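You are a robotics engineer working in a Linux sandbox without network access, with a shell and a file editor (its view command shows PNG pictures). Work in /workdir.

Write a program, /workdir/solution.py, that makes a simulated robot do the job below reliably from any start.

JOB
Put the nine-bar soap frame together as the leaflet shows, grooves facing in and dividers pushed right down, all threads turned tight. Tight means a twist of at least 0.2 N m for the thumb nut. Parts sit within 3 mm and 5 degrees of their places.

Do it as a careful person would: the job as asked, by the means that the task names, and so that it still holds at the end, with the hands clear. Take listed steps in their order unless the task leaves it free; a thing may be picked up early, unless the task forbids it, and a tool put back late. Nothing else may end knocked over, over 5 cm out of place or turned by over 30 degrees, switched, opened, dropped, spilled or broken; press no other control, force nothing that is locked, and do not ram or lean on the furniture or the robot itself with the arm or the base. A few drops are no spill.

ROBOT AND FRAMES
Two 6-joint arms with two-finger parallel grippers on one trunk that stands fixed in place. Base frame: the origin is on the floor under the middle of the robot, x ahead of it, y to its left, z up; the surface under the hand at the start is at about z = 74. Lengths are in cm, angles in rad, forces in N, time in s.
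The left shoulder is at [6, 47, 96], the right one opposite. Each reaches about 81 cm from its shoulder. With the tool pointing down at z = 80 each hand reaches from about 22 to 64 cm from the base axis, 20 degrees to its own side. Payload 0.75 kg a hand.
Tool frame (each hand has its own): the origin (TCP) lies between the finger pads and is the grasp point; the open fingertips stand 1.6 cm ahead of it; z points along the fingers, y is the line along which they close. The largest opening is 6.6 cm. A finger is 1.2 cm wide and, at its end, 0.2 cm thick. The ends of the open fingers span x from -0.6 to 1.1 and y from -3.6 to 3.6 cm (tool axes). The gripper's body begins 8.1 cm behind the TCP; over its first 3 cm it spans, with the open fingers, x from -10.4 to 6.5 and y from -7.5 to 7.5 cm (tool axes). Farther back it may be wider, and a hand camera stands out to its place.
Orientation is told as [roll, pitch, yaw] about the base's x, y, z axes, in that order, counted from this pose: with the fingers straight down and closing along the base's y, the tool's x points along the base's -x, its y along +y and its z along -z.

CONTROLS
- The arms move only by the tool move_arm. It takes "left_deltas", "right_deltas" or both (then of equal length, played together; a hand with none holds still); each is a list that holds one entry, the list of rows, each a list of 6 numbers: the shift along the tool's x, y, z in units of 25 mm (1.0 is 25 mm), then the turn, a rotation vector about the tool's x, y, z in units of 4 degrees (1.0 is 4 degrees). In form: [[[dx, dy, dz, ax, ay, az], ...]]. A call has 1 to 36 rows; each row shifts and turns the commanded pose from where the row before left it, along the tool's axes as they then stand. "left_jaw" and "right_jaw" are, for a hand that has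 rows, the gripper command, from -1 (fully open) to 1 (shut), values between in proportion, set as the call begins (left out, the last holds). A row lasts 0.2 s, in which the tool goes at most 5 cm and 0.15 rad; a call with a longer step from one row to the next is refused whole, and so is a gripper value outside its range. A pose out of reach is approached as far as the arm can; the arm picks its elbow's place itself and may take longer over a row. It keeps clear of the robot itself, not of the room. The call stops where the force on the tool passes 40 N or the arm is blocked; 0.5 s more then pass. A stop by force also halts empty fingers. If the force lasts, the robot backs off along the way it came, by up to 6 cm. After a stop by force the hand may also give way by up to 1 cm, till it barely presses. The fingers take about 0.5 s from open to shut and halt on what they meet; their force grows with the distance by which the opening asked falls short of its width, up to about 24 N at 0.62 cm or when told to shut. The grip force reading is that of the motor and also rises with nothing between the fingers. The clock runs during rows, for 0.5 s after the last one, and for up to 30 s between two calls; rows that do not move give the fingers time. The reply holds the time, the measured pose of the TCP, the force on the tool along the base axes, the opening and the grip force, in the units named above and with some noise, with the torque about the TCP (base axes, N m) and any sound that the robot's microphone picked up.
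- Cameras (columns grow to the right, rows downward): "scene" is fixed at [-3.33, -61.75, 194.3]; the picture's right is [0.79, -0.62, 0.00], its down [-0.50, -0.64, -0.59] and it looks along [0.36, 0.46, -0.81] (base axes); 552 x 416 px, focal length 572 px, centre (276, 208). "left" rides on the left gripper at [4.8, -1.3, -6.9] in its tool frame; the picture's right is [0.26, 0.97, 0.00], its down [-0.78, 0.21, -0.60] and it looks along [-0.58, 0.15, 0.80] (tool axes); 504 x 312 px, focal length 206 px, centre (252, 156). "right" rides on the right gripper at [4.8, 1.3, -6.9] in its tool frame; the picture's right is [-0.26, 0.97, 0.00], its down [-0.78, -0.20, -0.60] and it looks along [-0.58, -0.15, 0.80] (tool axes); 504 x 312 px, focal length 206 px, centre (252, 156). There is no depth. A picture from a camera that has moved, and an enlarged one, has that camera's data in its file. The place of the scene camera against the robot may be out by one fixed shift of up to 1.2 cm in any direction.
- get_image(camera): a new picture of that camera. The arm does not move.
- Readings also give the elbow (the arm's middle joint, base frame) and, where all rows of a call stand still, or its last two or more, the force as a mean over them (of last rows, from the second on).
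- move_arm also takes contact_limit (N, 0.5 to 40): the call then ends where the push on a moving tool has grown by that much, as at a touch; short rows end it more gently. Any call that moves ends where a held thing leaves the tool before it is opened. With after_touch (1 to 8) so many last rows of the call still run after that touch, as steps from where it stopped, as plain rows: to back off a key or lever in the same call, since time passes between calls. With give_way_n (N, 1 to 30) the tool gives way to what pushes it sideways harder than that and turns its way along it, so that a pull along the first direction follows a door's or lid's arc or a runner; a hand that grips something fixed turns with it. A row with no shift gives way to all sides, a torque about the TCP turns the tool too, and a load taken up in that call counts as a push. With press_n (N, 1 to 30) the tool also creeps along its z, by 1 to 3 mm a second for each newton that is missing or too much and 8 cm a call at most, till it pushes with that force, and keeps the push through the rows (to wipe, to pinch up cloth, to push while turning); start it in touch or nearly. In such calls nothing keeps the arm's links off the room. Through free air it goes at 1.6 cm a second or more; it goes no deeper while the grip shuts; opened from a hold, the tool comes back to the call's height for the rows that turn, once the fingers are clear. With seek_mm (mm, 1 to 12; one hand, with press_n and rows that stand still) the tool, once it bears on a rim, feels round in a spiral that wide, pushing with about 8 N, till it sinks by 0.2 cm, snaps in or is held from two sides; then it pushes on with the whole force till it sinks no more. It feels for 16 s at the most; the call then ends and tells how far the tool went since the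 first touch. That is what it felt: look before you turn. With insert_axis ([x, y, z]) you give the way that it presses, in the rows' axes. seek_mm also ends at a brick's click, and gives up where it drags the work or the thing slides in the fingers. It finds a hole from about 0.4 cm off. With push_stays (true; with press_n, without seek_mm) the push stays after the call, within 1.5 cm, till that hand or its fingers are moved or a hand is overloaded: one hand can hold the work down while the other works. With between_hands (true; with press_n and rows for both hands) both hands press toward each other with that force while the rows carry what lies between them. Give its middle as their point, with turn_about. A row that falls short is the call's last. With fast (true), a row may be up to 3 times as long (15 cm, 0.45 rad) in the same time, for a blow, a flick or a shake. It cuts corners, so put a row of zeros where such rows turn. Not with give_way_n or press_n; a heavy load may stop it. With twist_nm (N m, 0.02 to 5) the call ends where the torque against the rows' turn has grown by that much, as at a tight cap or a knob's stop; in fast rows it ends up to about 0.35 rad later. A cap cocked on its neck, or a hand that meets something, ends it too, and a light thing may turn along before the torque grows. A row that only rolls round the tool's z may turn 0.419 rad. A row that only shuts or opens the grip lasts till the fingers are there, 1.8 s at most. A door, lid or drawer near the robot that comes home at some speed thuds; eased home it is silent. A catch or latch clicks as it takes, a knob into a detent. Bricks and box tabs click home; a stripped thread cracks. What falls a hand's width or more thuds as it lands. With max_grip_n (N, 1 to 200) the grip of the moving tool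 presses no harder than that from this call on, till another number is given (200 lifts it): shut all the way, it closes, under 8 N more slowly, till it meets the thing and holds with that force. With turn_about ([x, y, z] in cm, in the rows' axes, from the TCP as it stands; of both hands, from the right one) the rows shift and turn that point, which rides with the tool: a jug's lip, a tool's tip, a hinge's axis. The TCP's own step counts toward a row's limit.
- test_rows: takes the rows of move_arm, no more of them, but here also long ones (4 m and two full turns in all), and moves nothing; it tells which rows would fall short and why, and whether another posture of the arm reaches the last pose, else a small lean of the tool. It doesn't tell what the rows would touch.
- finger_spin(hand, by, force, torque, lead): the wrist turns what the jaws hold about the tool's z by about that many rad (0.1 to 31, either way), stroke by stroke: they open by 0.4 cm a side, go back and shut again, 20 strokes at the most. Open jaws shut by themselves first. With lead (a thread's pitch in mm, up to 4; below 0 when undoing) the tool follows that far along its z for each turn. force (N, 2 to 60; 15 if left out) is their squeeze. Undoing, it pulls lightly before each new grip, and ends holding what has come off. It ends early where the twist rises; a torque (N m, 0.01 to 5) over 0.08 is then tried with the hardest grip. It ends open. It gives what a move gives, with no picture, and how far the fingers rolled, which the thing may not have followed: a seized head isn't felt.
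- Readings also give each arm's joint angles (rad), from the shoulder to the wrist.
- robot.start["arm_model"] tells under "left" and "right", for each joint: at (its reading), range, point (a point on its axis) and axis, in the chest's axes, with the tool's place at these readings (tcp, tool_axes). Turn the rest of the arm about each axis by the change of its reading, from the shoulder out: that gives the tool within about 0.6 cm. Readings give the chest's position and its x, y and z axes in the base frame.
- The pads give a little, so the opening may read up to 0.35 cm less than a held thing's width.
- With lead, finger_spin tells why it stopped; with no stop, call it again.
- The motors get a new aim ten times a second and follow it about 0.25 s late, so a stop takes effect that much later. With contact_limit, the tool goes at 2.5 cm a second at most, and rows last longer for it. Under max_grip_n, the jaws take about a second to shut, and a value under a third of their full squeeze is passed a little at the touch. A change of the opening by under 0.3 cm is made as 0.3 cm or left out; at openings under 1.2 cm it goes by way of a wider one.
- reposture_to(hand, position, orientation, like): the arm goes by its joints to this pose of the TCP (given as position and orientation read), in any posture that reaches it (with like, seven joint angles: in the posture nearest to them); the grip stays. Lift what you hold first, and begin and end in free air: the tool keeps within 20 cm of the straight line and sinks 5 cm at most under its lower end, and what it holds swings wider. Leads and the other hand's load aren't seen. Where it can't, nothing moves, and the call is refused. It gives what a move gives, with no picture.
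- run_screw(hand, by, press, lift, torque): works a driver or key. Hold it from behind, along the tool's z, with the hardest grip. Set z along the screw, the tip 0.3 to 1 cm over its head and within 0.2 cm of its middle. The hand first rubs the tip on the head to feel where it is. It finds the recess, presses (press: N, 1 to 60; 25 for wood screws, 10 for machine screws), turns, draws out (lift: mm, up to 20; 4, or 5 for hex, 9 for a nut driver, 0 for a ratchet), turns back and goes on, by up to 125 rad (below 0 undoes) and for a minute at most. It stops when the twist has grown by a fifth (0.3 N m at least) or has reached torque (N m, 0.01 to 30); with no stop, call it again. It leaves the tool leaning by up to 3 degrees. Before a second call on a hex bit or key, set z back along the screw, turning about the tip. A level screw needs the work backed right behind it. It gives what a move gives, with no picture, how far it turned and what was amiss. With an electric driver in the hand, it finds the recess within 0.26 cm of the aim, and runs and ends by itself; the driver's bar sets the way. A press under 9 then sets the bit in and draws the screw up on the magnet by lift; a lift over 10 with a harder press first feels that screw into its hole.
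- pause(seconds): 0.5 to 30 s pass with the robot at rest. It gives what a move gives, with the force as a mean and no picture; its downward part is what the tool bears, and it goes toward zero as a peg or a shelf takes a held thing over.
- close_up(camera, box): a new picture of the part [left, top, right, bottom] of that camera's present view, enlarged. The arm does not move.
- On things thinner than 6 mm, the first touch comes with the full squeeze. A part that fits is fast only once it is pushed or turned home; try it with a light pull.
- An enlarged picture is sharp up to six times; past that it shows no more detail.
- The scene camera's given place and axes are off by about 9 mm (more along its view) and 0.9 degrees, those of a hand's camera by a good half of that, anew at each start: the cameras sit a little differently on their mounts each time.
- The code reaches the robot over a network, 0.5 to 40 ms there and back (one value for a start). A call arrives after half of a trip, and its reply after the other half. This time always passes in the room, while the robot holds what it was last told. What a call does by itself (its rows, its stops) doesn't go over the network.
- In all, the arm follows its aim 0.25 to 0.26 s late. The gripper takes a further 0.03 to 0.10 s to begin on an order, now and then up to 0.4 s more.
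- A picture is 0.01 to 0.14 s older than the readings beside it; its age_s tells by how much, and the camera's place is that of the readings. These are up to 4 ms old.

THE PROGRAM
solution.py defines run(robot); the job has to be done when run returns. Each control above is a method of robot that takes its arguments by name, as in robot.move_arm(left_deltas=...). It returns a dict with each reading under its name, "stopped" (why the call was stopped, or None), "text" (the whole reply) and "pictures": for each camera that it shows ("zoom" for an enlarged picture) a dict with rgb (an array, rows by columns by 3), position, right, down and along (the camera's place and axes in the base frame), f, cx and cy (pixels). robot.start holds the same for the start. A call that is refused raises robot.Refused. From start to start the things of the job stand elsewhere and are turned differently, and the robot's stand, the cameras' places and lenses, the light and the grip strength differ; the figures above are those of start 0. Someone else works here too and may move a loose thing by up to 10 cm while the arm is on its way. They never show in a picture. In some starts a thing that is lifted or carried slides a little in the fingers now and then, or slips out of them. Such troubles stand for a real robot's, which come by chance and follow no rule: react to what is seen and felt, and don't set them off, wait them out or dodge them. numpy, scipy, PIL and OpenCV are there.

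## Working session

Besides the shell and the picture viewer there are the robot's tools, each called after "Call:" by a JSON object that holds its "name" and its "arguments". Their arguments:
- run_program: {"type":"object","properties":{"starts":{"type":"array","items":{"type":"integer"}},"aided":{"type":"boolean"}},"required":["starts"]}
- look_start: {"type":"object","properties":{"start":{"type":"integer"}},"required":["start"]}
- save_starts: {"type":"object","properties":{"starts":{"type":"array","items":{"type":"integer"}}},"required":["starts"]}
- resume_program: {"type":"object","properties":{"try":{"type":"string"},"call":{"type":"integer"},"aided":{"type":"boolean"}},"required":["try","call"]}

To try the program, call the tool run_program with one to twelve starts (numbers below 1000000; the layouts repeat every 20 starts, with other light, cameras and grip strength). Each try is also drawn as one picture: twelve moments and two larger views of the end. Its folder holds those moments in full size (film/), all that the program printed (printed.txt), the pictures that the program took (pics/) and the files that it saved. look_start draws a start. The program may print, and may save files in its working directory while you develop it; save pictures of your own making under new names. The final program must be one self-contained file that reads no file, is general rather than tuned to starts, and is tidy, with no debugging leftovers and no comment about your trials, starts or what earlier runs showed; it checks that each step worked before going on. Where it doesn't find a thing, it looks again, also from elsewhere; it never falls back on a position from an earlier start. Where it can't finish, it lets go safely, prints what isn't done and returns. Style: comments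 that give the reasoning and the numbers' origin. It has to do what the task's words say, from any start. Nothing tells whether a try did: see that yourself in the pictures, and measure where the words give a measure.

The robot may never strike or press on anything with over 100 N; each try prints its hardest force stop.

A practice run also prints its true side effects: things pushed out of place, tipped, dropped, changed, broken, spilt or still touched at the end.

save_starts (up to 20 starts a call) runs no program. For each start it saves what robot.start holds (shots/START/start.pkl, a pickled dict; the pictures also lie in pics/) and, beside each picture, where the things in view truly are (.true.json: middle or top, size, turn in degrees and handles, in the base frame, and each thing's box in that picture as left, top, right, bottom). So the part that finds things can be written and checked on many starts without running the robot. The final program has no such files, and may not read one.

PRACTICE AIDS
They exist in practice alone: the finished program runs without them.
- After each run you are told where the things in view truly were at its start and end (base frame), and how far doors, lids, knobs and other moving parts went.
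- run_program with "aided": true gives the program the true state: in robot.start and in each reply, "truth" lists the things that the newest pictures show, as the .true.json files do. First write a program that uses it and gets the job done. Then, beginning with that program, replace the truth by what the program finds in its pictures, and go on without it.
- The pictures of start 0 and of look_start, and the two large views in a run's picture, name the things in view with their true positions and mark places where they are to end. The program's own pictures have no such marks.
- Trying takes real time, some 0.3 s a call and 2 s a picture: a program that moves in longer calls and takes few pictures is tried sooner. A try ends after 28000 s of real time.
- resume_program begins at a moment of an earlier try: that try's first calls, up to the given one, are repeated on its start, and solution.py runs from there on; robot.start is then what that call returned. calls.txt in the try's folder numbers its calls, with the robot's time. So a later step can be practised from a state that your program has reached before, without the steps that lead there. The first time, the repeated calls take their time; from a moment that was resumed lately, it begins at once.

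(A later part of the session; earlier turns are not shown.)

```bash
cd /workdir && cat src/h_hands.py
```

```text
# ---------------------------------------------------------------------------------------------
# Handling: choosing grips, taking parts, passing them on, setting them down
# ---------------------------------------------------------------------------------------------

NUDGED = doubt((0.12, 0.12, 0.02), (0.2, 0.1, 0.5))     # a thing at rest may have been brushed against
SHOVED = doubt((0.8, 0.8, 0.05), (3.0, 0.3, 4.0))        # or pushed; a plate may lean over in its slot
LEVEL = np.array([1, 1, 0, 0, 0, 1])
IN_HAND = doubt((0.04, 0.02, 0.04), (1.5, 1.0, 0.5))    # about the fingertips; a plate rocks between them
SLID = doubt((0.5, 0.05, 0.5), (4.0, 8.0, 2.0))
DOUBTFUL = 0.62     # with less support than this, a wider search is worth trying
APPROACH = 6.5      # from this far before a grip, the hand's camera has the part and its neighbours in view

Plan = collections.namedtuple('Plan', 'cost part arm grip start goal', defaults=[None] * 5)
NO_PLAN = Plan(np.inf)


def fingertips(arm):
    return arm.hand.T @ pose((TIP_X, 0, TIP))


def level_frame(body):
    return flat(*body.middle, yaw_of(body.T))


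def strain(arm, T):
    """How badly a hand pose suits the arm: 0 well within reach, infinite out of it. What went wrong before counts too."""
    q = arm.joints_for(T)
    if arm.margin(q) < 0.06:
        return np.inf
    failed = sum(np.exp(-np.sum((step_between(T, U) / doubt(3.0, 15.0)) ** 2)) for U in arm.failures)
    return (max(0.95 - q[2], 0) / 0.2) ** 2 + 0.03 * q[5] ** 2 + 3.0 * failed


class Hands(Finder):
    def holder(self, part):
        return next((arm for arm in self.arms if arm.held is part), None)

    def slack_of(self, body):
        """How little and how much a body may have moved unnoticed, and in which frame that is told."""
        if self.holder(body):
            return IN_HAND, SLID, fingertips(self.holder(body))
        return (0.3 * NUDGED * LEVEL, SHOVED * LEVEL, body.T) if body is self.base else (NUDGED, SHOVED, level_frame(body))

    def judge(self, views, body, first=1.0):
        """Finds a body that may have moved a little or, failing that, more. Gives its support, or None if it isn't seen.

        The base is checked in the same way each time, since all the work is aimed by it.
        """
        base, before = self.base, self.belief.saved()

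        def attempt(slacks):
            self.belief.restore(before)
            for thing, slack in slacks.items():
                self.belief.loosen(thing, slack, frame=self.slack_of(thing)[2])
            return self.fit(views, list(slacks)), slacks, self.belief.saved()

        def worth(seen):
            return sum(own.share + own.weakest for own in seen.values())

        seen, slacks, state = attempt({thing: first * self.slack_of(thing)[0] for thing in (base, body)})
        for thing in list(slacks):
            if thing in seen and seen[thing].worth < DOUBTFUL + 0.1 and (thing is body or seen[thing].count > 60):
                wider = attempt(slacks | {thing: self.slack_of(thing)[1]})
                if wider[0].keys() == seen.keys() and worth(wider[0]) > worth(seen) + 0.15:
                    self.note('wider', thing, np.array(seen[thing]), np.array(wider[0][thing]))
                    seen, slacks, state = wider
        self.belief.restore(state if body not in seen or seen[body].fits else before)
        self.note('judged', {thing: np.array(own) for thing, own in seen.items()})
        if body is not base and base in seen and seen[base].count > 150 and seen[base].share < 0.4:
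            raise Lost(base)
        return seen[body] if body in seen and seen[body].fits else None

    def shown(self, camera, points):
        """Those of the points that are in a camera's view and not behind an arm."""
        lens = self.lenses[camera]
        pixels = lens.project(points)
        depth = apply(inverse(camera.T), points)[:, 2]
        arms = [body for arm in self.arms for body in (arm.fingers if arm.camera is camera else arm.bodies)]
        return points[lens.inside(pixels) & (depth > 2.0) & (lens.cast(pixels, arms)[0] > depth - 0.3)]

    def pictures_of(self, body):
        """A close picture of a body and what lies round and under it, from every camera that sees it."""
        own, views = body.shape.points, []
        points = apply(body.T, np.vstack([own, own + np.sign(own - body.shape.middle) * (1.5, 1.0, 0) - 3.0 * Z]))
        for camera in self.cameras:
            shown = self.shown(camera, points)
            views += filter(None, [self.picture(camera, shown)] if len(shown) > 0.05 * len(points) else [])
        for view in views:
            view.stance = self.stance()
        return views

    def measure(self, body, first=1.0):
        return self.judge(self.pictures_of(body), body, first)

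    def find_in_hand(self, arm):
        """Tries every way in which a part can have turned or slid between the fingertips, against all cameras."""
        part, pivot = arm.held, Body('carrier', pose((TIP_X, 0, TIP)), arm.hand)
        around = pivot.at + (part.shape.size[0] / 2 + 2) * np.r_[np.eye(3), -np.eye(3)]
        views = [self.picture(camera) for camera in (arm.camera, self.other(arm).camera)] + [self.picture(self.scene_camera, around)]
        views = list(filter(None, views))
        part.hand_to(pivot)
        steps, trials = grid((2.0, 0.4), 0, (1.6, 0.4), 0, (7.5 * DEG, 1.5 * DEG), 0), []
        for angle in np.arange(-60, 61, 15) * DEG:
            pivot.local = pose((TIP_X, 0, TIP), turn(Y * angle))
            merits = self.merits(views, [part], pivot, steps, 0.25)
            trials.append((merits.max(), pivot.local @ step_pose(steps[merits.argmax()])))
        self.note('in hand', np.array([trial[0] for trial in trials]))
        merit, found = max(trials, key=lambda trial: trial[0])
        pivot.local = found if merit > 0.3 else pose((TIP_X, 0, TIP))
        part.hand_to(arm.hand)
        slides = grid((part.shape.size[0] / 2, 0.25), 0, 0, 0, 0, 0)
        merits = self.merits(views, [part], part, slides, 0.25)
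        if merits.max() > max(merit, 0.3) + 0.05:
            part.local = part.local @ step_pose(slides[merits.argmax()])
        self.belief.reset(part, 0.5 * SLID, fingertips(arm))

    def measure_held(self, arm, first=1.0):
        part = arm.held
        self.check_hold(arm)
        seen = self.measure(part, first)
        if not seen or seen.worth < DOUBTFUL:
            before = self.belief.saved()
            self.find_in_hand(arm)
            again = self.measure(part, 0.0)
            if not seen and not again:
                raise Lost(part)
            if not again or seen and again.worth < seen.worth + 0.05:
                self.belief.restore(before)
        arm.grip = arm.grip.as_measured(inverse(part.local))

    def room(self, arm, part, T, grip):
        """How much room the hand has when it comes to this grip on a part that is at T, or leaves it."""
        others = [body for body in self.obstacles if body is not part and body not in self.other(arm).bodies]
        poses = T @ grip.T, T @ grip.backed(2.5), arm.within_reach(T @ grip.backed(APPROACH))
        return min(arm.gap_at(arm.joints_for(U), others, grip.opening, loaded=False) for U in poses)

    def grips_at(self, arm, part, T):
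        """The cost of each of a part's grips that the arm can reach, and lift, with the part at T."""
        costs = {}
        for grip in [arm.grip] if arm.held is part else GRIPS[part.kind]:
            U = T @ grip.T
            cost = strain(arm, U) if U[2, 2] < -0.5 else np.inf
            if cost < np.inf:
                cost += 0.3 * strain(arm, shifted(U, 5 * Z))
            if cost < np.inf:
                costs[grip] = cost
        return costs

    def cheapest(self, starts, goals, arms):
        """The best plan to bring one of some (part, pose) starts to one of the goals, with one grip."""
        plans, sample_part = [], starts[0][0]
        for arm in [arm for arm in arms if self.holder(sample_part) in (None, arm)]:
            ends = [(U, self.grips_at(arm, sample_part, U)) for goal in goals for U in alike(sample_part.kind, goal)]
            for part, T in starts if any(costs for _, costs in ends) else ():
                for grip, cost in ({arm.grip: 0.0} if arm.held is part else self.grips_at(arm, part, T)).items():
                    plans += [Plan(grip.cost + cost + costs[grip], part, arm, grip, T, U) for U, costs in ends if grip in costs]
        rooms = {}

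        def room(plan, T):
            if (plan.arm, plan.grip, id(T)) not in rooms:
                rooms[plan.arm, plan.grip, id(T)] = self.room(plan.arm, plan.part, T, plan.grip)
            return rooms[plan.arm, plan.grip, id(T)]

        # Where nothing else will do, a fingertip may come to rest on what lies next to the part.
        for least, extra in ((0.1, 0.0), (-0.15, 5.0)):
            for plan in sorted(plans, key=cost_of):
                if (plan.arm.held is plan.part or room(plan, plan.start) > least) and room(plan, plan.goal) > 0.1:
                    return plan._replace(cost=plan.cost + extra)
        return NO_PLAN

    def lifts(self, arm, part):
        """The handiest grips on a part where it is, with their costs. That a finger may brush a neighbour counts too."""
        if arm.held is part:
            return {arm.grip: 0.0}
        costs = {grip: grip.cost + cost for grip, cost in self.grips_at(arm, part, part.T).items()}
        rooms = ((grip, self.room(arm, part, part.T, grip)) for grip in sorted(costs, key=costs.get))
        costs = {grip: costs[grip] + 20 * max(0.25 - room, 0)
                 for grip, room in itertools.islice(((grip, room) for grip, room in rooms if room > -0.1), 48)}
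        return {grip: costs[grip] for grip in sorted(costs, key=costs.get)[:16]}

    def meeting(self, part, goals):
        """A plan to lift a lying part and one to take it over in the air, with a grip that suits one of the goals."""
        options = []
        for giver in [arm for arm in self.arms if self.holder(part) in (None, arm)]:
            taker, lifts, onward = self.other(giver), self.lifts(giver, part), {}
            for U in [U for goal in goals for U in alike(part.kind, goal)] if lifts else ():
                for grip, cost in self.grips_at(taker, part, U).items():
                    onward[grip] = min((cost + grip.cost, U), onward.get(grip, NO_PLAN), key=cost_of)
            for T in MEETINGS[part.kind] if onward else ():
                gives = [(cost + strain(giver, T @ grip.T), grip) for grip, cost in lifts.items() if (T @ grip.T)[2, 2] < -0.3]
                takes = self.grips_at(taker, part, T) if min(gives, key=cost_of, default=NO_PLAN)[0] < np.inf else {}
                options += [(first + takes[grip] + onward[grip][0], giver, lift, grip, T, onward[grip][1])
                            for first, lift in gives if first < np.inf for grip in takes if grip in onward]
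        apart, roomy = {}, {}
        for cost, giver, lift, grip, T, goal in sorted(options, key=cost_of):
            taker, stages = self.other(giver), ((0.0, grip.opening), (3.0, WIDEST), (APPROACH, WIDEST))
            if (lift, grip) not in apart:
                apart[lift, grip] = all(gap(lift.bodies(0.0, lift.opening), grip.bodies(*stage)) > 0.8 for stage in stages)
            if apart[lift, grip] and (taker, grip) not in roomy:
                roomy[taker, grip] = self.room(taker, part, goal, grip) > 0.1
            if apart[lift, grip] and roomy[taker, grip]:
                with posed([(giver, giver.joints_for(T @ lift.T), lift.opening)]):
                    fixed = self.trunk + self.keep_off
                    if giver.gap_at(giver.q, fixed) > 1.3 and all(
                            taker.gap_at(taker.joints_for(T @ grip.backed(by)), giver.bodies + fixed, opening) > 0.7
                            for by, opening in stages):
                        return Plan(cost, part, giver, lift, part.T, T), grip
        return NO_PLAN, None

    def reach_for(self, arm, part, grip):
        """Brings the open fingers round a part, looking at it twice on the way."""
        planned, arm.goal = self.room(arm, part, part.T, grip), part.T @ grip.T
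        self.travel(arm, arm.within_reach(part.T @ grip.backed(APPROACH)), {arm: WIDEST})
        for height in (3.2, 3.0):
            views = [self.picture(arm.camera)]
            if not self.judge(views, part) and not self.measure(part):
                raise Lost(part)
            if self.room(arm, part, part.T, grip) < min(planned, 0.15) - 0.1 or arm.margin(arm.joints_for(part.T @ grip.T)) < 0.02:
                raise Trouble(f'the {part.kind} lies otherwise than it seemed from afar')
            if not self.holder(part) and not self.orient(views, part, trust=3.0):
                raise Trouble(f'the {part.kind} has its grooves on the other side')
            self.line(arm, part.T @ grip.backed(height), widths={arm: WIDEST if height > 3.0 else grip.opening})
        self.settle(arm, part.T @ grip.backed(3.0), 0.2)
        self.line(arm, part.T @ grip.T, 1.0)
        self.settle(arm, part.T @ grip.T)
        if grip.width > 10 * part.shape.size[1]:
            # A divider that lies flat is only 3 mm high: the fingertips have to rest on the table.
            self.line(arm, part.T @ grip.backed(-0.5), 0.5)

    def shut_on(self, arm, part, grip):
        self.jaws(arm, 0.0)
        self.note('shut', part.kind, arm.width, show(inverse(part.T @ grip.T) @ arm.hand.T))
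        if not -0.35 < arm.width - grip.width < 0.3 or arm.width < 0.1:
            raise Trouble(f'the fingers shut to {arm.width:.1f} cm on the {part.kind}, which is {grip.width:.1f} cm thick')

    def take_hold(self, arm, part, grip):
        """From now on the part rides with the hand. The fingers have centred it and turned it square to them."""
        miss = step_between(part.T @ grip.T @ pose((TIP_X, 0, TIP)), fingertips(arm)) * (1, 0, 1, 0, 1, 0)
        part.parent, arm.held, arm.grip, arm.hold = arm.hand, part, grip, arm.width
        part.local = inverse(grip.T @ pose((TIP_X, 0, TIP)) @ step_pose(miss) @ pose((-TIP_X, 0, -TIP)))
        self.belief.reset(part, doubt((0.1, 0.04, 0.1), (2.0, 1.5, 1.0)), fingertips(arm))

    def pick(self, plan):
        arm, part = plan.arm, plan.part
        if arm.held is not part:
            self.reach_for(arm, part, plan.grip)
            self.shut_on(arm, part, plan.grip)
            height = 6.0 if self.over_base(part.middle) else 3.5
            self.take_hold(arm, part, plan.grip)
            self.line(arm, arm.within_reach(shifted(arm.hand.T, height * Z)), 1.0)
        self.check_hold(arm)

    def has_slipped(self, arm):
        """Fingers that have lost their part shut further. A nut that turns from its corners to its flats takes 0.2 cm."""
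        return arm.held and arm.width < max(arm.hold - 0.5, 0.08)

    def check_hold(self, arm):
        if self.has_slipped(arm):
            raise Lost(arm.held)

    def back_off(self, arm, opening, way=Z):
        """Opens the fingers a little, draws the hand clear and opens them fully."""
        self.jaws(arm, opening)
        self.line(arm, arm.within_reach(shifted(arm.hand.T, 3.0 * way)), 1.0)
        self.line(arm, arm.within_reach(shifted(arm.hand.T, 4.0 * way)), widths={arm: WIDEST})

    def let_go(self, arm, parent):
        part, arm.held = arm.held, None
        part.hand_to(parent)
        self.back_off(arm, arm.grip.opening)

    def hand_over(self, plan, goals):
        """Carries the held part to the meeting place, sees how it hangs by then, and has the other hand take it."""
        giver, taker, part = plan.arm, self.other(plan.arm), plan.part
        giver.goal = plan.goal @ inverse(part.local)
        self.travel(giver, giver.goal)
        self.stand_by(taker, part.corners, [giver.hand.T])
        self.measure_held(giver)
        plan, grip = self.meeting(part, goals)
        if plan is NO_PLAN:
            raise Trouble(f'the {part.kind} hangs so that the other hand cannot take it')
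        self.note('handover', giver.name, round(plan.cost, 1), show(plan.grip.T), show(grip.T), show(plan.goal))
        giver.goal = plan.goal @ inverse(part.local)
        self.travel(giver, giver.goal)
        self.reach_for(taker, part, grip)
        self.check_hold(giver)
        self.shut_on(taker, part, grip)
        away = -part.T[:3, :3] @ giver.grip.toward
        self.take_hold(taker, part, grip)
        giver.held = None
        self.back_off(giver, giver.grip.opening, away)
        self.park(giver)
        self.check_hold(taker)

    def stand_by(self, arm, points, working):
        """Places an arm's camera where it sees these points past the other arm, which is to work at the given poses."""
        other, target = self.other(arm), points.mean(0)
        ghosts = []
        for T in [*working, other.within_reach(shifted(working[-1], 7.0 * Z))]:
            with posed([(other, other.joints_for(T), WIDEST)]):
                ghosts += [Body(body.kind, body.T) for body in other.bodies]
        lens = copy.copy(self.lenses[arm.camera])

        def worth(T):
            lens.camera = Body('camera', T @ arm.camera.local)
            depth = apply(inverse(lens.camera.T), points)[:, 2]
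            pixels = lens.project(points)
            own = [Body(finger.kind, T @ finger.local) for finger in arm.fingers]
            shown = lens.cast(pixels, ghosts[:len(other.bodies)] + own)[0] > depth
            return np.mean(shown & lens.inside(pixels)) - depth.mean() / 100

        straight = np.arctan2(*(target - arm.mount.at)[1::-1])
        options = [(worth(arm.hand.T) + 0.12, None)] if arm.gap_at(arm.q, ghosts, table=False) > 2.0 else []
        for off, (distance, dip) in itertools.product((0, 0.5, -0.5, 1.0, -1.0), ((22, 42), (30, 40), (40, 38))):
            T = self.vantage(arm, target, distance, [sight(straight + off, dip * DEG)], ghosts)
            if T is not None:
                options.append((worth(T), T))
        for score, T in sorted(options, key=lambda option: -option[0]):
            path = T is not None and self.clear_way(arm, T, CLEARANCES[:1])
            self.note('stand by', arm.name, round(score, 2), T is None or bool(path))
            if path:
                self.follow({arm: path}, {arm: WIDEST})
            if path or T is None:
                return
        self.park(arm)

    def carried_to(self, arm, T):
        """The hand's pose that brings the held part's foot to T. How a plate rocks between the fingers is left alone."""
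        local = arm.held.local
        closing = local[1, :3] * np.sign(local[1, 1])
        rocked = np.arctan2(closing[2], closing[1]) * (arm.held.kind in PLATES and abs(closing[1]) > 0.9)
        return T @ inverse(local @ pose(rotation=turn(X * rocked)))

    def put_down(self, arm, T, parent):
        """Stands the held part on a level spot."""
        part, arm.goal = arm.held, self.carried_to(arm, T)
        self.travel(arm, arm.within_reach(self.carried_to(arm, shifted(T, 3.0 * Z))))
        self.stand_by(self.other(arm), apply(T, part.shape.corners), [arm.hand.T, self.carried_to(arm, T)])
        self.measure_held(arm)
        self.line(arm, self.carried_to(arm, shifted(T, 0.8 * Z)), 1.0)
        self.settle(arm, self.carried_to(arm, shifted(T, 0.8 * Z)), 0.15)
        self.line(arm, self.carried_to(arm, shifted(T, -0.25 * Z)), 0.5)
        self.check_hold(arm)
        self.let_go(arm, parent)
        part.put(T)
        self.belief.reset(part, doubt((0.25, 0.25, 0.03), (0.5, 0.3, 2.0)), level_frame(part))
        if not self.measure(part):
            raise Lost(part)
        self.note('put down', part.kind, part.middle, truth_near(self, part))
```

```bash
cd /workdir && head -320 src/i_job.py
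```

```text
# ---------------------------------------------------------------------------------------------
# The job
# ---------------------------------------------------------------------------------------------

ORDER = ('side', 'end', 'long divider', 'cross divider', 'bar', 'nut')
OVERHANGS = (1.0, 2.0, 3.0)     # how far the base may stand over the table's edge and still lie level
NEAREST_WALL = 24.5     # the open fingers need this room between a wall and the robot's own platform
# Survey of each side: aimed at (x, y) on the table from this azimuth, dip and distance.
SURVEY = ((42, 42, 0.0, 70, 36), (46, 25, -0.5, 62, 36), (42, 0, -0.9, 55, 38), (40, 30, -2.2, 70, 34))
MOST_TRIES = 18      # clearing the base's way takes up to 8 steps; a step that fails counts twice
RELAY_COST = 4.0    # setting a part down and taking it anew counts as much as a lean of 30 degrees
EASY_REACH = 57.0   # level distance from a shoulder at which the hand can still point straight down
MOST_TURN = 26 * DEG    # the base is left facing about the way it did
PITCH = 0.1         # the studs' thread, from how far a nut sinks in a turn
MOST_TURNING = 55.0     # a nut that is dropped on runs down in about 40 rad
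TIGHT = 0.2         # N m, as asked for
WRIST_FRICTION = 0.04   # N m, what the last joint reads while it spins a free nut


class Job(Hands):
    def __init__(self, robot):
        super().__init__(robot)
        self.seated = {kind: [None] * len(SEATS[kind]) for kind in ORDER}
        self.tight, self.twists, self.first_yaw = [], {}, None
        self.surveys, self.searches = 0, 0

    def loose(self, *kinds):
        return [part for part in self.all_of(*kinds) if part not in self.seated[part.kind]]

    def view_from(self, arm, target, azimuth, dip, distance):
        T = self.vantage(arm, target, distance, [sight(azimuth + off, dip * DEG) for off in (0, 0.3, -0.3, 0.6, -0.6)])
        if T is None:
            return []
        self.travel(arm, T, {arm: WIDEST})
        return [self.picture(arm.camera)]

    def survey(self):
        """Looks the table over for whatever is missing, each time from other sides."""
        turned, self.surveys = 0.7 * self.surveys, self.surveys + 1
        views = [self.picture(arm.camera) for arm in self.arms]
        for k, (x, y, azimuth, dip, distance) in enumerate(SURVEY):
            for arm in self.arms:
                views += self.view_from(arm, np.array([x, arm.side * y, TABLE_Z]), arm.side * (azimuth - turned), dip, distance)
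            if k in (0, len(SURVEY) - 1):
                views.insert(0, self.picture(self.scene_camera))
        self.take_stock(views)
        self.note('found', self.missing())
        if self.missing(*FIXTURES):
            raise Trouble(f'the {self.missing(*FIXTURES)[0]} is nowhere to be seen')
        if self.front is None:
            self.find_front(views)
            self.first_yaw, self.backdrop = yaw_of(self.base.T), [Body('floor', flat(self.front, 0, TABLE_Z))]
            # The leaflet stands behind the racks. Nothing has to be done there, so the arms simply keep out.
            racks = self.all_of('long rack', 'short rack')
            self.keep_off[0].put(flat(self.front, 0, TABLE_Z))
            self.keep_off += [Body('leaflet', flat(self.front + 41.0, np.mean([rack.at[1] for rack in racks]), TABLE_Z))]

    def review(self, views, near):
        """Checks the things round a spot against new pictures, and finds those anew that are no longer as they were."""
        def misfits(bodies, least):
            hits, count = self.tally(views, bodies)
            return count.sum() > least and hits.sum() < 0.5 * count.sum()

        self.take_in(views, self.things)
        for fixture in self.all_of(*FIXTURES):
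            if norm(fixture.at - near) < 30 and misfits(self.with_load(fixture), 150):
                self.refind(views, fixture)
        for part in self.loose(*ORDER):
            if not self.holder(part) and gap([part], [Body('nut', pose(near))], enough=15.0) < 15 and misfits([part], 40):
                self.note('gone', part)
                self.drop(part)
        self.take_stock(views)

    def relocate(self, lost):
        """Looks for a thing that isn't where it was, from close by and from several sides."""
        near, views = lost.middle * (1, 1, 0) + (TABLE_Z + 1) * Z, []
        if lost.kind in ORDER:
            self.seated[lost.kind] = [None if part is lost else part for part in self.seated[lost.kind]]
            self.drop(lost)
        arms = sorted(self.arms, key=lambda arm: (arm.held is not None, norm(arm.mount.at - near)))
        self.park(arms[1])
        self.searches += 1
        for arm, offs, distance in ((arms[0], (0.0, 1.2, -1.2), 29), (arms[1], (0.0,), 38), (arms[0], (2.4, -2.4), 33)):
            straight = np.arctan2(*(near - arm.mount.at)[1::-1]) + 0.4 * np.sin(2 * self.searches)
            for off in offs if not arm.held else ():
                views += self.view_from(arm, near, straight + off, 65 if arm is arms[0] else 45, distance)
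            self.park(arm)
            views += filter(None, [self.picture(self.scene_camera, near + 22 * np.array([X, Y, -X, -Y]))])
            self.review(views, near)
            self.note('relocated', lost, self.missing())
            if not self.missing(lost.kind):
                return

    def way_of_base(self, T):
        """Stand-ins for the base along its straight way to a pose."""
        start = self.base.T
        turning = wrap(yaw_of(T) - yaw_of(start))
        return [Body('base', flat(*(start[:3, 3] + share * (T[:3, 3] - start[:3, 3])), yaw_of(start) + share * turning))
                for share in np.linspace(0, 1, int(norm(T[:3, 3] - start[:3, 3]) / 1.5) + 2)[1:]]

    def remoteness(self, T):
        """How awkward it would be to reach all seats with the base at a pose, on the scale of a grip's cost.

        Beyond EASY_REACH the hand has to lean, and can only do so along the part that it holds.
        A divider can't be set down on the way, so it falls to the arm on its rack's side.
        """
        total = 0.0
        for kind, seats in SEATS.items():
            racks = [rack for rack in self.all_of(*SLOTS) if kind == SLOTS[rack.kind][0][0]]
            arms = [min(self.arms, key=lambda arm: norm(arm.mount.at - rack.at)) for rack in racks] or self.arms
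            for seat in seats:
                along, across = np.abs([apply(inverse(T @ seat), arm.mount.at)[:2] for arm in arms]).T
                if kind == 'nut':
                    along, across = np.hypot(along, across), 0 * across
                short = along - np.sqrt(np.maximum(EASY_REACH ** 2 - across ** 2, 0)) + 3 * np.maximum(across - EASY_REACH, 0)
                total += (max(short.min(), 0) / (4.0 if kind == 'nut' else 5.7)) ** 2
        return total

    def place_for_base(self):
        """The best place at the table's front to which the base can slide, and the loose parts in its way."""
        base, square = self.base, yaw_of(self.base.T) - wrap(yaw_of(self.base.T), np.pi / 2)
        fixed = self.all_of(*SLOTS)
        room = min(gap([base], fixed) - 0.2, 0.9)
        places = []
        for y, off, overhang in itertools.product(base.at[1] + np.arange(-10, 11), np.arange(-25, 26, 5) * DEG, OVERHANGS):
            T = flat(0, y, TABLE_Z, square + off)
            T = shifted(T, (self.front - overhang - apply(T, base.shape.corners)[:, 0].min()) * X)
            T = shifted(T, max(NEAREST_WALL - min((T @ seat)[0, 3] for seat in SEATS['side'] + SEATS['end']), 0) * X)
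            if abs(wrap(square + off - self.first_yaw)) < MOST_TURN:
                places.append((self.remoteness(T) + 4 * abs(off) + 0.1 * abs(y) + 1.0 * (overhang - OVERHANGS[0]), T))
        best = self.remoteness(base.T) - 2.0, None, []
        for cost, T in sorted(places, key=cost_of):
            if cost < best[0] and gap([Body('base', T)], fixed) > room and gap(self.way_of_base(T), fixed) > room:
                in_way = [part for part in self.loose(*ORDER) if gap(self.way_of_base(T), [part], enough=1.5) < 1.2]
                cost += sum(0.5 if part.kind == 'nut' else 1.5 for part in in_way)
                best = min(best, (cost, T, in_way), key=cost_of)
        return best[1:]

    def free_spots(self, part, keep_clear):
        """Level places where a part can wait: in its rack, or on the strip of table before the racks."""
        spots, racks = [], self.all_of('long rack', 'short rack')
        for rack in racks:
            spots += [rack.T @ flat(0, y, RACK_BOARD) @ HALF_TURN for kind, y in SLOTS[rack.kind] if kind == part.kind]
            if part.kind == 'bar' and rack.kind == 'long rack':
                spots += [rack.T @ flat(0, y, BAR_RAIL) for y in (-10.2, -6.2)]
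            if part.kind == 'nut':
                spots += [rack.T @ flat(x, -9.0, RACK_BOARD) for x in np.arange(-7.0, 8.0, 3.5)]
            if part.kind in ('bar', 'nut'):
                spots += [flat(self.front + 3.5, rack.at[1] + y, TABLE_Z, np.pi / 2) for y in np.arange(-12.0, 13.0, 3.0)
                          if part.kind == 'nut' or abs(y) < 4]
        others = [body for body in self.things if body is not part and body not in racks] + keep_clear
        return [T for T in spots if gap([Body(part.kind, T)], others) > (2.0 if part.kind == 'nut' else 1.5) and (
            part.kind in PLATES or gap([Body(part.kind, shifted(T, 0.15 * Z))], racks) > (0.1 if T[2, 3] > TABLE_Z else 1.0))]

    def stow(self, part, keep_clear):
        """Takes a loose part out of the way."""
        spots = sorted(self.free_spots(part, keep_clear), key=lambda T: norm(T[:3, 3] - part.at))
        # The nuts' place is by the right rack; one that waits on the left gives the left arm something within reach.
        plan = self.cheapest([(part, part.T)], [T for T in spots if T[1, 3] > self.base.at[1]][:4], self.arms)
        if plan.cost > 4.0:
            plan = self.cheapest([(part, part.T)], spots[:6], self.arms)
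        if plan is NO_PLAN:
            return self.turn_upright([part], spots)
        self.pick(plan)
        self.put_down(plan.arm, plan.goal, None)

    def lay_down(self, arm):
        """The last resort: lowers the held part onto the nearest free piece of table, however it hangs, and lets go."""
        part, spots = arm.held, []
        lowest = pose(-np.r_[part.middle[:2], apply(part.T, part.shape.points)[:, 2].min()])
        for x, y, yaw in itertools.product(np.arange(4, 36, 3), np.arange(-54, 55, 3), np.arange(-90, 91, 45) * DEG):
            T = flat(self.front + x, y, TABLE_Z, yaw) @ lowest
            if apply(T, part.corners)[:, 0].min() > self.front + 2:
                spots.append((norm(apply(T, part.middle) - part.middle) + 5 * strain(arm, T @ arm.hand.T), T @ arm.hand.T))
        for cost, T in sorted(spots, key=cost_of):
            if cost < np.inf and arm.gap_at(arm.joints_for(T), self.obstacles, WIDEST, table=False) > 1.0:
                self.travel(arm, arm.within_reach(shifted(T, 4.0 * Z)))
                self.line(arm, T, 0.7)
                return self.let_go(arm, None)
        raise Trouble(f'there is no free place to put the {part.kind}')

    def turn_upright(self, parts, goals):
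        """Passes a part that no single grip can bring to a goal from one hand to the other."""
        if all((-self.holder(part).grip.toward[2] if self.holder(part) else part.T[2, 2]) < -0.5 for part in parts):
            # A part that stands on its head is passed twice; the first time only brings it onto its side.
            goals = [flat(33, 0, TABLE_Z + 15, yaw) @ rolled(parts[0].kind, roll)
                     for yaw, roll in itertools.product(np.arange(4) * 90 * DEG, span(90 * DEG))]
        plan = min((self.meeting(part, goals)[0] for part in parts), key=cost_of)
        if plan is NO_PLAN and self.holder(parts[0]):
            self.lay_down(self.holder(parts[0]))
            raise Lost(parts[0])
        if plan is NO_PLAN:
            raise Trouble(f'no hand can bring a {parts[0].kind} from where it lies to where it has to go', *parts)
        self.pick(plan)
        self.hand_over(plan, goals)

    def grips_to_pull(self, goal):
        """A grip on a corner post for each hand, good both where the base is and at the goal; None if there is none."""
        base, options = self.base, []
        for arm in self.arms:
            there = self.grips_at(arm, base, goal)
            own = [(grip.cost + cost + there[grip] + 0.1 * ((base.T @ grip.T)[:3, 3] @ (1, -arm.side, 0)), grip)
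                   for grip, cost in self.grips_at(arm, base, base.T).items() if grip in there]
            options.append([(cost, grip) for cost, grip in sorted(own, key=cost_of)[:24]
                            if all(self.room(arm, base, T, grip) > 0.1 for T in (base.T, goal))])
        for pair in sorted(itertools.product(*options), key=lambda pair: pair[0][0] + pair[1][0]):
            if gap(*(grip.bodies(0.0, WIDEST) for _, grip in pair)) > 1.5:
                return {arm: grip for arm, (_, grip) in zip(self.arms, pair)}
        return None

    def pull_base(self, last_goal):
        """Both hands take a corner post each and slide the base to the goal, or as far toward it as one grip allows."""
        base, (left, right) = self.base, self.arms
        for goal in [stage.T for stage in reversed(self.way_of_base(last_goal))]:
            grips = self.grips_to_pull(goal)
            if grips:
                break
        else:
            raise Trouble('the hands cannot both reach the posts of the base')
        for arm, grip in grips.items():
            T, arm.goal = base.T @ grip.backed(6.0), base.T @ grip.T
            if arm is left:
                self.travel(arm, T, {arm: WIDEST})
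            else:
                path = self.clear_way(arm, T) or self.park(arm) and self.clear_way(arm, T)
                if not path:
                    raise Trouble('the right arm has no clear way to the base')
                self.follow({arm: path}, {arm: WIDEST})
            if not self.judge([self.picture(arm.camera)], base) and not self.measure(base):
                raise Lost(base)
        for arm, grip in grips.items():
            self.line(arm, base.T @ grip.backed(3.0), widths={arm: grip.opening + 0.4})
            self.settle(arm, base.T @ grip.backed(3.0), 0.2)
        self.follow({arm: arm.path_to(base.T @ grip.T, 1.0) for arm, grip in grips.items()})
        for arm, grip in grips.items():
            self.settle(arm, base.T @ grip.T)
            self.shut_on(arm, base, grip)
        holds = {arm: inverse(base.T) @ arm.hand.T for arm in self.arms}
        ends = np.array([hold[:3, 3] for hold in holds.values()])
        # The arms give some 2 cm under the pull, so their aims go on beyond the goal by what is still missing.
        aimed, missing = np.r_[base.at[:2], yaw_of(base.T)], np.ones(3)
        for _ in range(5):
            missing = np.r_[(goal[:3, 3] - base.at)[:2], wrap(yaw_of(goal) - yaw_of(base.T))]
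            self.note('pull', missing, [arm.width for arm in self.arms])
            if norm(missing * (1, 1, 15)) < 0.6:
                break
            way = [flat(x, y, TABLE_Z, yaw) for x, y, yaw in aimed + np.outer(eased(int(norm(missing * (1, 1, 15))) + 4), missing)]
            stopped = self.play({arm: [arm.joints_for(T @ holds[arm]) for T in way] for arm in self.arms}, rest=2)
            aimed = aimed + missing
            a, b = left.hand.at - right.hand.at, ends[0] - ends[1]
            T = flat(0, 0, TABLE_Z, np.arctan2(a[1], a[0]) - np.arctan2(b[1], b[0]))
            base.put(shifted(T, ((left.hand.at + right.hand.at) / 2 - apply(T, ends.mean(0))) * (1, 1, 0)))
            if stopped or norm(aimed[:2] - base.at[:2]) > 7.0:
                break
        self.play({arm: list(np.linspace(arm.aim, arm.q, 4)) for arm in self.arms})
        self.play({arm: [] for arm in self.arms}, {arm: grip.opening + 0.4 for arm, grip in grips.items()}, rest=3)
        self.follow({arm: arm.path_to(shifted(arm.hand.T, 6.0 * Z), 1.0) for arm in self.arms})
        self.play({arm: [] for arm in self.arms}, {arm: WIDEST for arm in self.arms}, rest=2)
        self.belief.reset(base, doubt((0.5, 0.5, 0.01), (0.02, 0.02, 2.0)))
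        if not self.measure(base):
            raise Lost(base)
        self.note('base at', base.at, yaw_of(base.T) / DEG)

    def off_seat(self, part, seat):
        """How far each end of a part's foot is from its place, in the seat's axes."""
        ends = np.array([X, -X]) * (part.shape.size[0] / 2 if part.kind != 'nut' else 0)
        return apply(inverse(self.base.T @ seat) @ part.T, ends) - ends

    def over(self, arm, seat, height):
        """The hand's pose at which the held part hangs so high over a seat."""
        return self.carried_to(arm, self.base.T @ pose(height * Z) @ seat)

    def line_up(self, arm, seat):
        """Looks and corrects till the held part hangs level, 7 mm over its guides, and a new look changes nothing."""
        part, height = arm.held, ENTRY[arm.held.kind] + 0.7
        self.belief.loosen(self.base, NUDGED * (1, 1, 0, 0, 0, 0.5))
        for _ in range(4):
            before = self.off_seat(part, seat)
            self.measure_held(arm)
            miss = self.off_seat(part, seat)
            self.note('over', part.kind, miss.ravel())
            if arm.margin(arm.joints_for(self.over(arm, seat, 0))) < 0 or self.room(arm, part, self.base.T @ seat, arm.grip) < -0.2:
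                raise Trouble(f'the {part.kind} has turned in the fingers so that it cannot be put in')
            if np.abs(miss - before)[:, :2].max() < 0.15 and np.abs(miss - height * Z).max() < 0.5:
                break
            self.line(arm, self.over(arm, seat, height), 1.0)

    def enter(self, arm, seat):
        """Lowers the held part past the chamfers of its guides. Gives whether both its ends are seen to be in."""
        part, entry = arm.held, ENTRY[arm.held.kind]
        inside = entry - (0.45 if part.kind == 'nut' else 0.9)
        # The joints stick and slip by a millimetre, so the part only starts down while the readings have it in line.
        heights = [np.inf] * 3
        for _ in range(16):
            miss = self.off_seat(part, seat)
            self.note('servo', miss.ravel())
            height, in_line = miss[:, 2].min(), np.abs(miss[:, :2]).max() < 0.09
            sinking = in_line or height < entry + 0.15
            heights = heights + [height] if sinking else [np.inf] * 3
            # Each step that is blocked adds to the push, so three of them are enough.
            if miss[:, 2].max() < inside or sinking and height > heights[-4] - 0.08:
                break
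            self.follow({arm: [arm.joints_for(self.over(arm, seat, height - 0.5 if sinking else entry + 0.4))]})
        self.measure_held(arm, 2.5)
        miss = self.off_seat(part, seat)
        self.note('entered', miss.ravel())
        return miss[:, 2].max() < inside + 0.2 and np.ptp(miss[:, 2]) < 0.35 and np.abs(miss[:, :2]).max() < 0.3

    def push_home(self, arm, seat):
        """Lowers the held part along its guides and pushes it down. Gives whether it got there.

        If one end catches, the part turns between the fingertips and wedges, some 2 cm short and 0.5 cm to one side.
        """
        part = arm.held
        if part.kind == 'nut':
            self.line(arm, self.over(arm, seat, 0.5), 0.5)
            return True
        # A wall is kept against its guides, since its foot clears the edge of the raised floor by only 0.5 mm.
```

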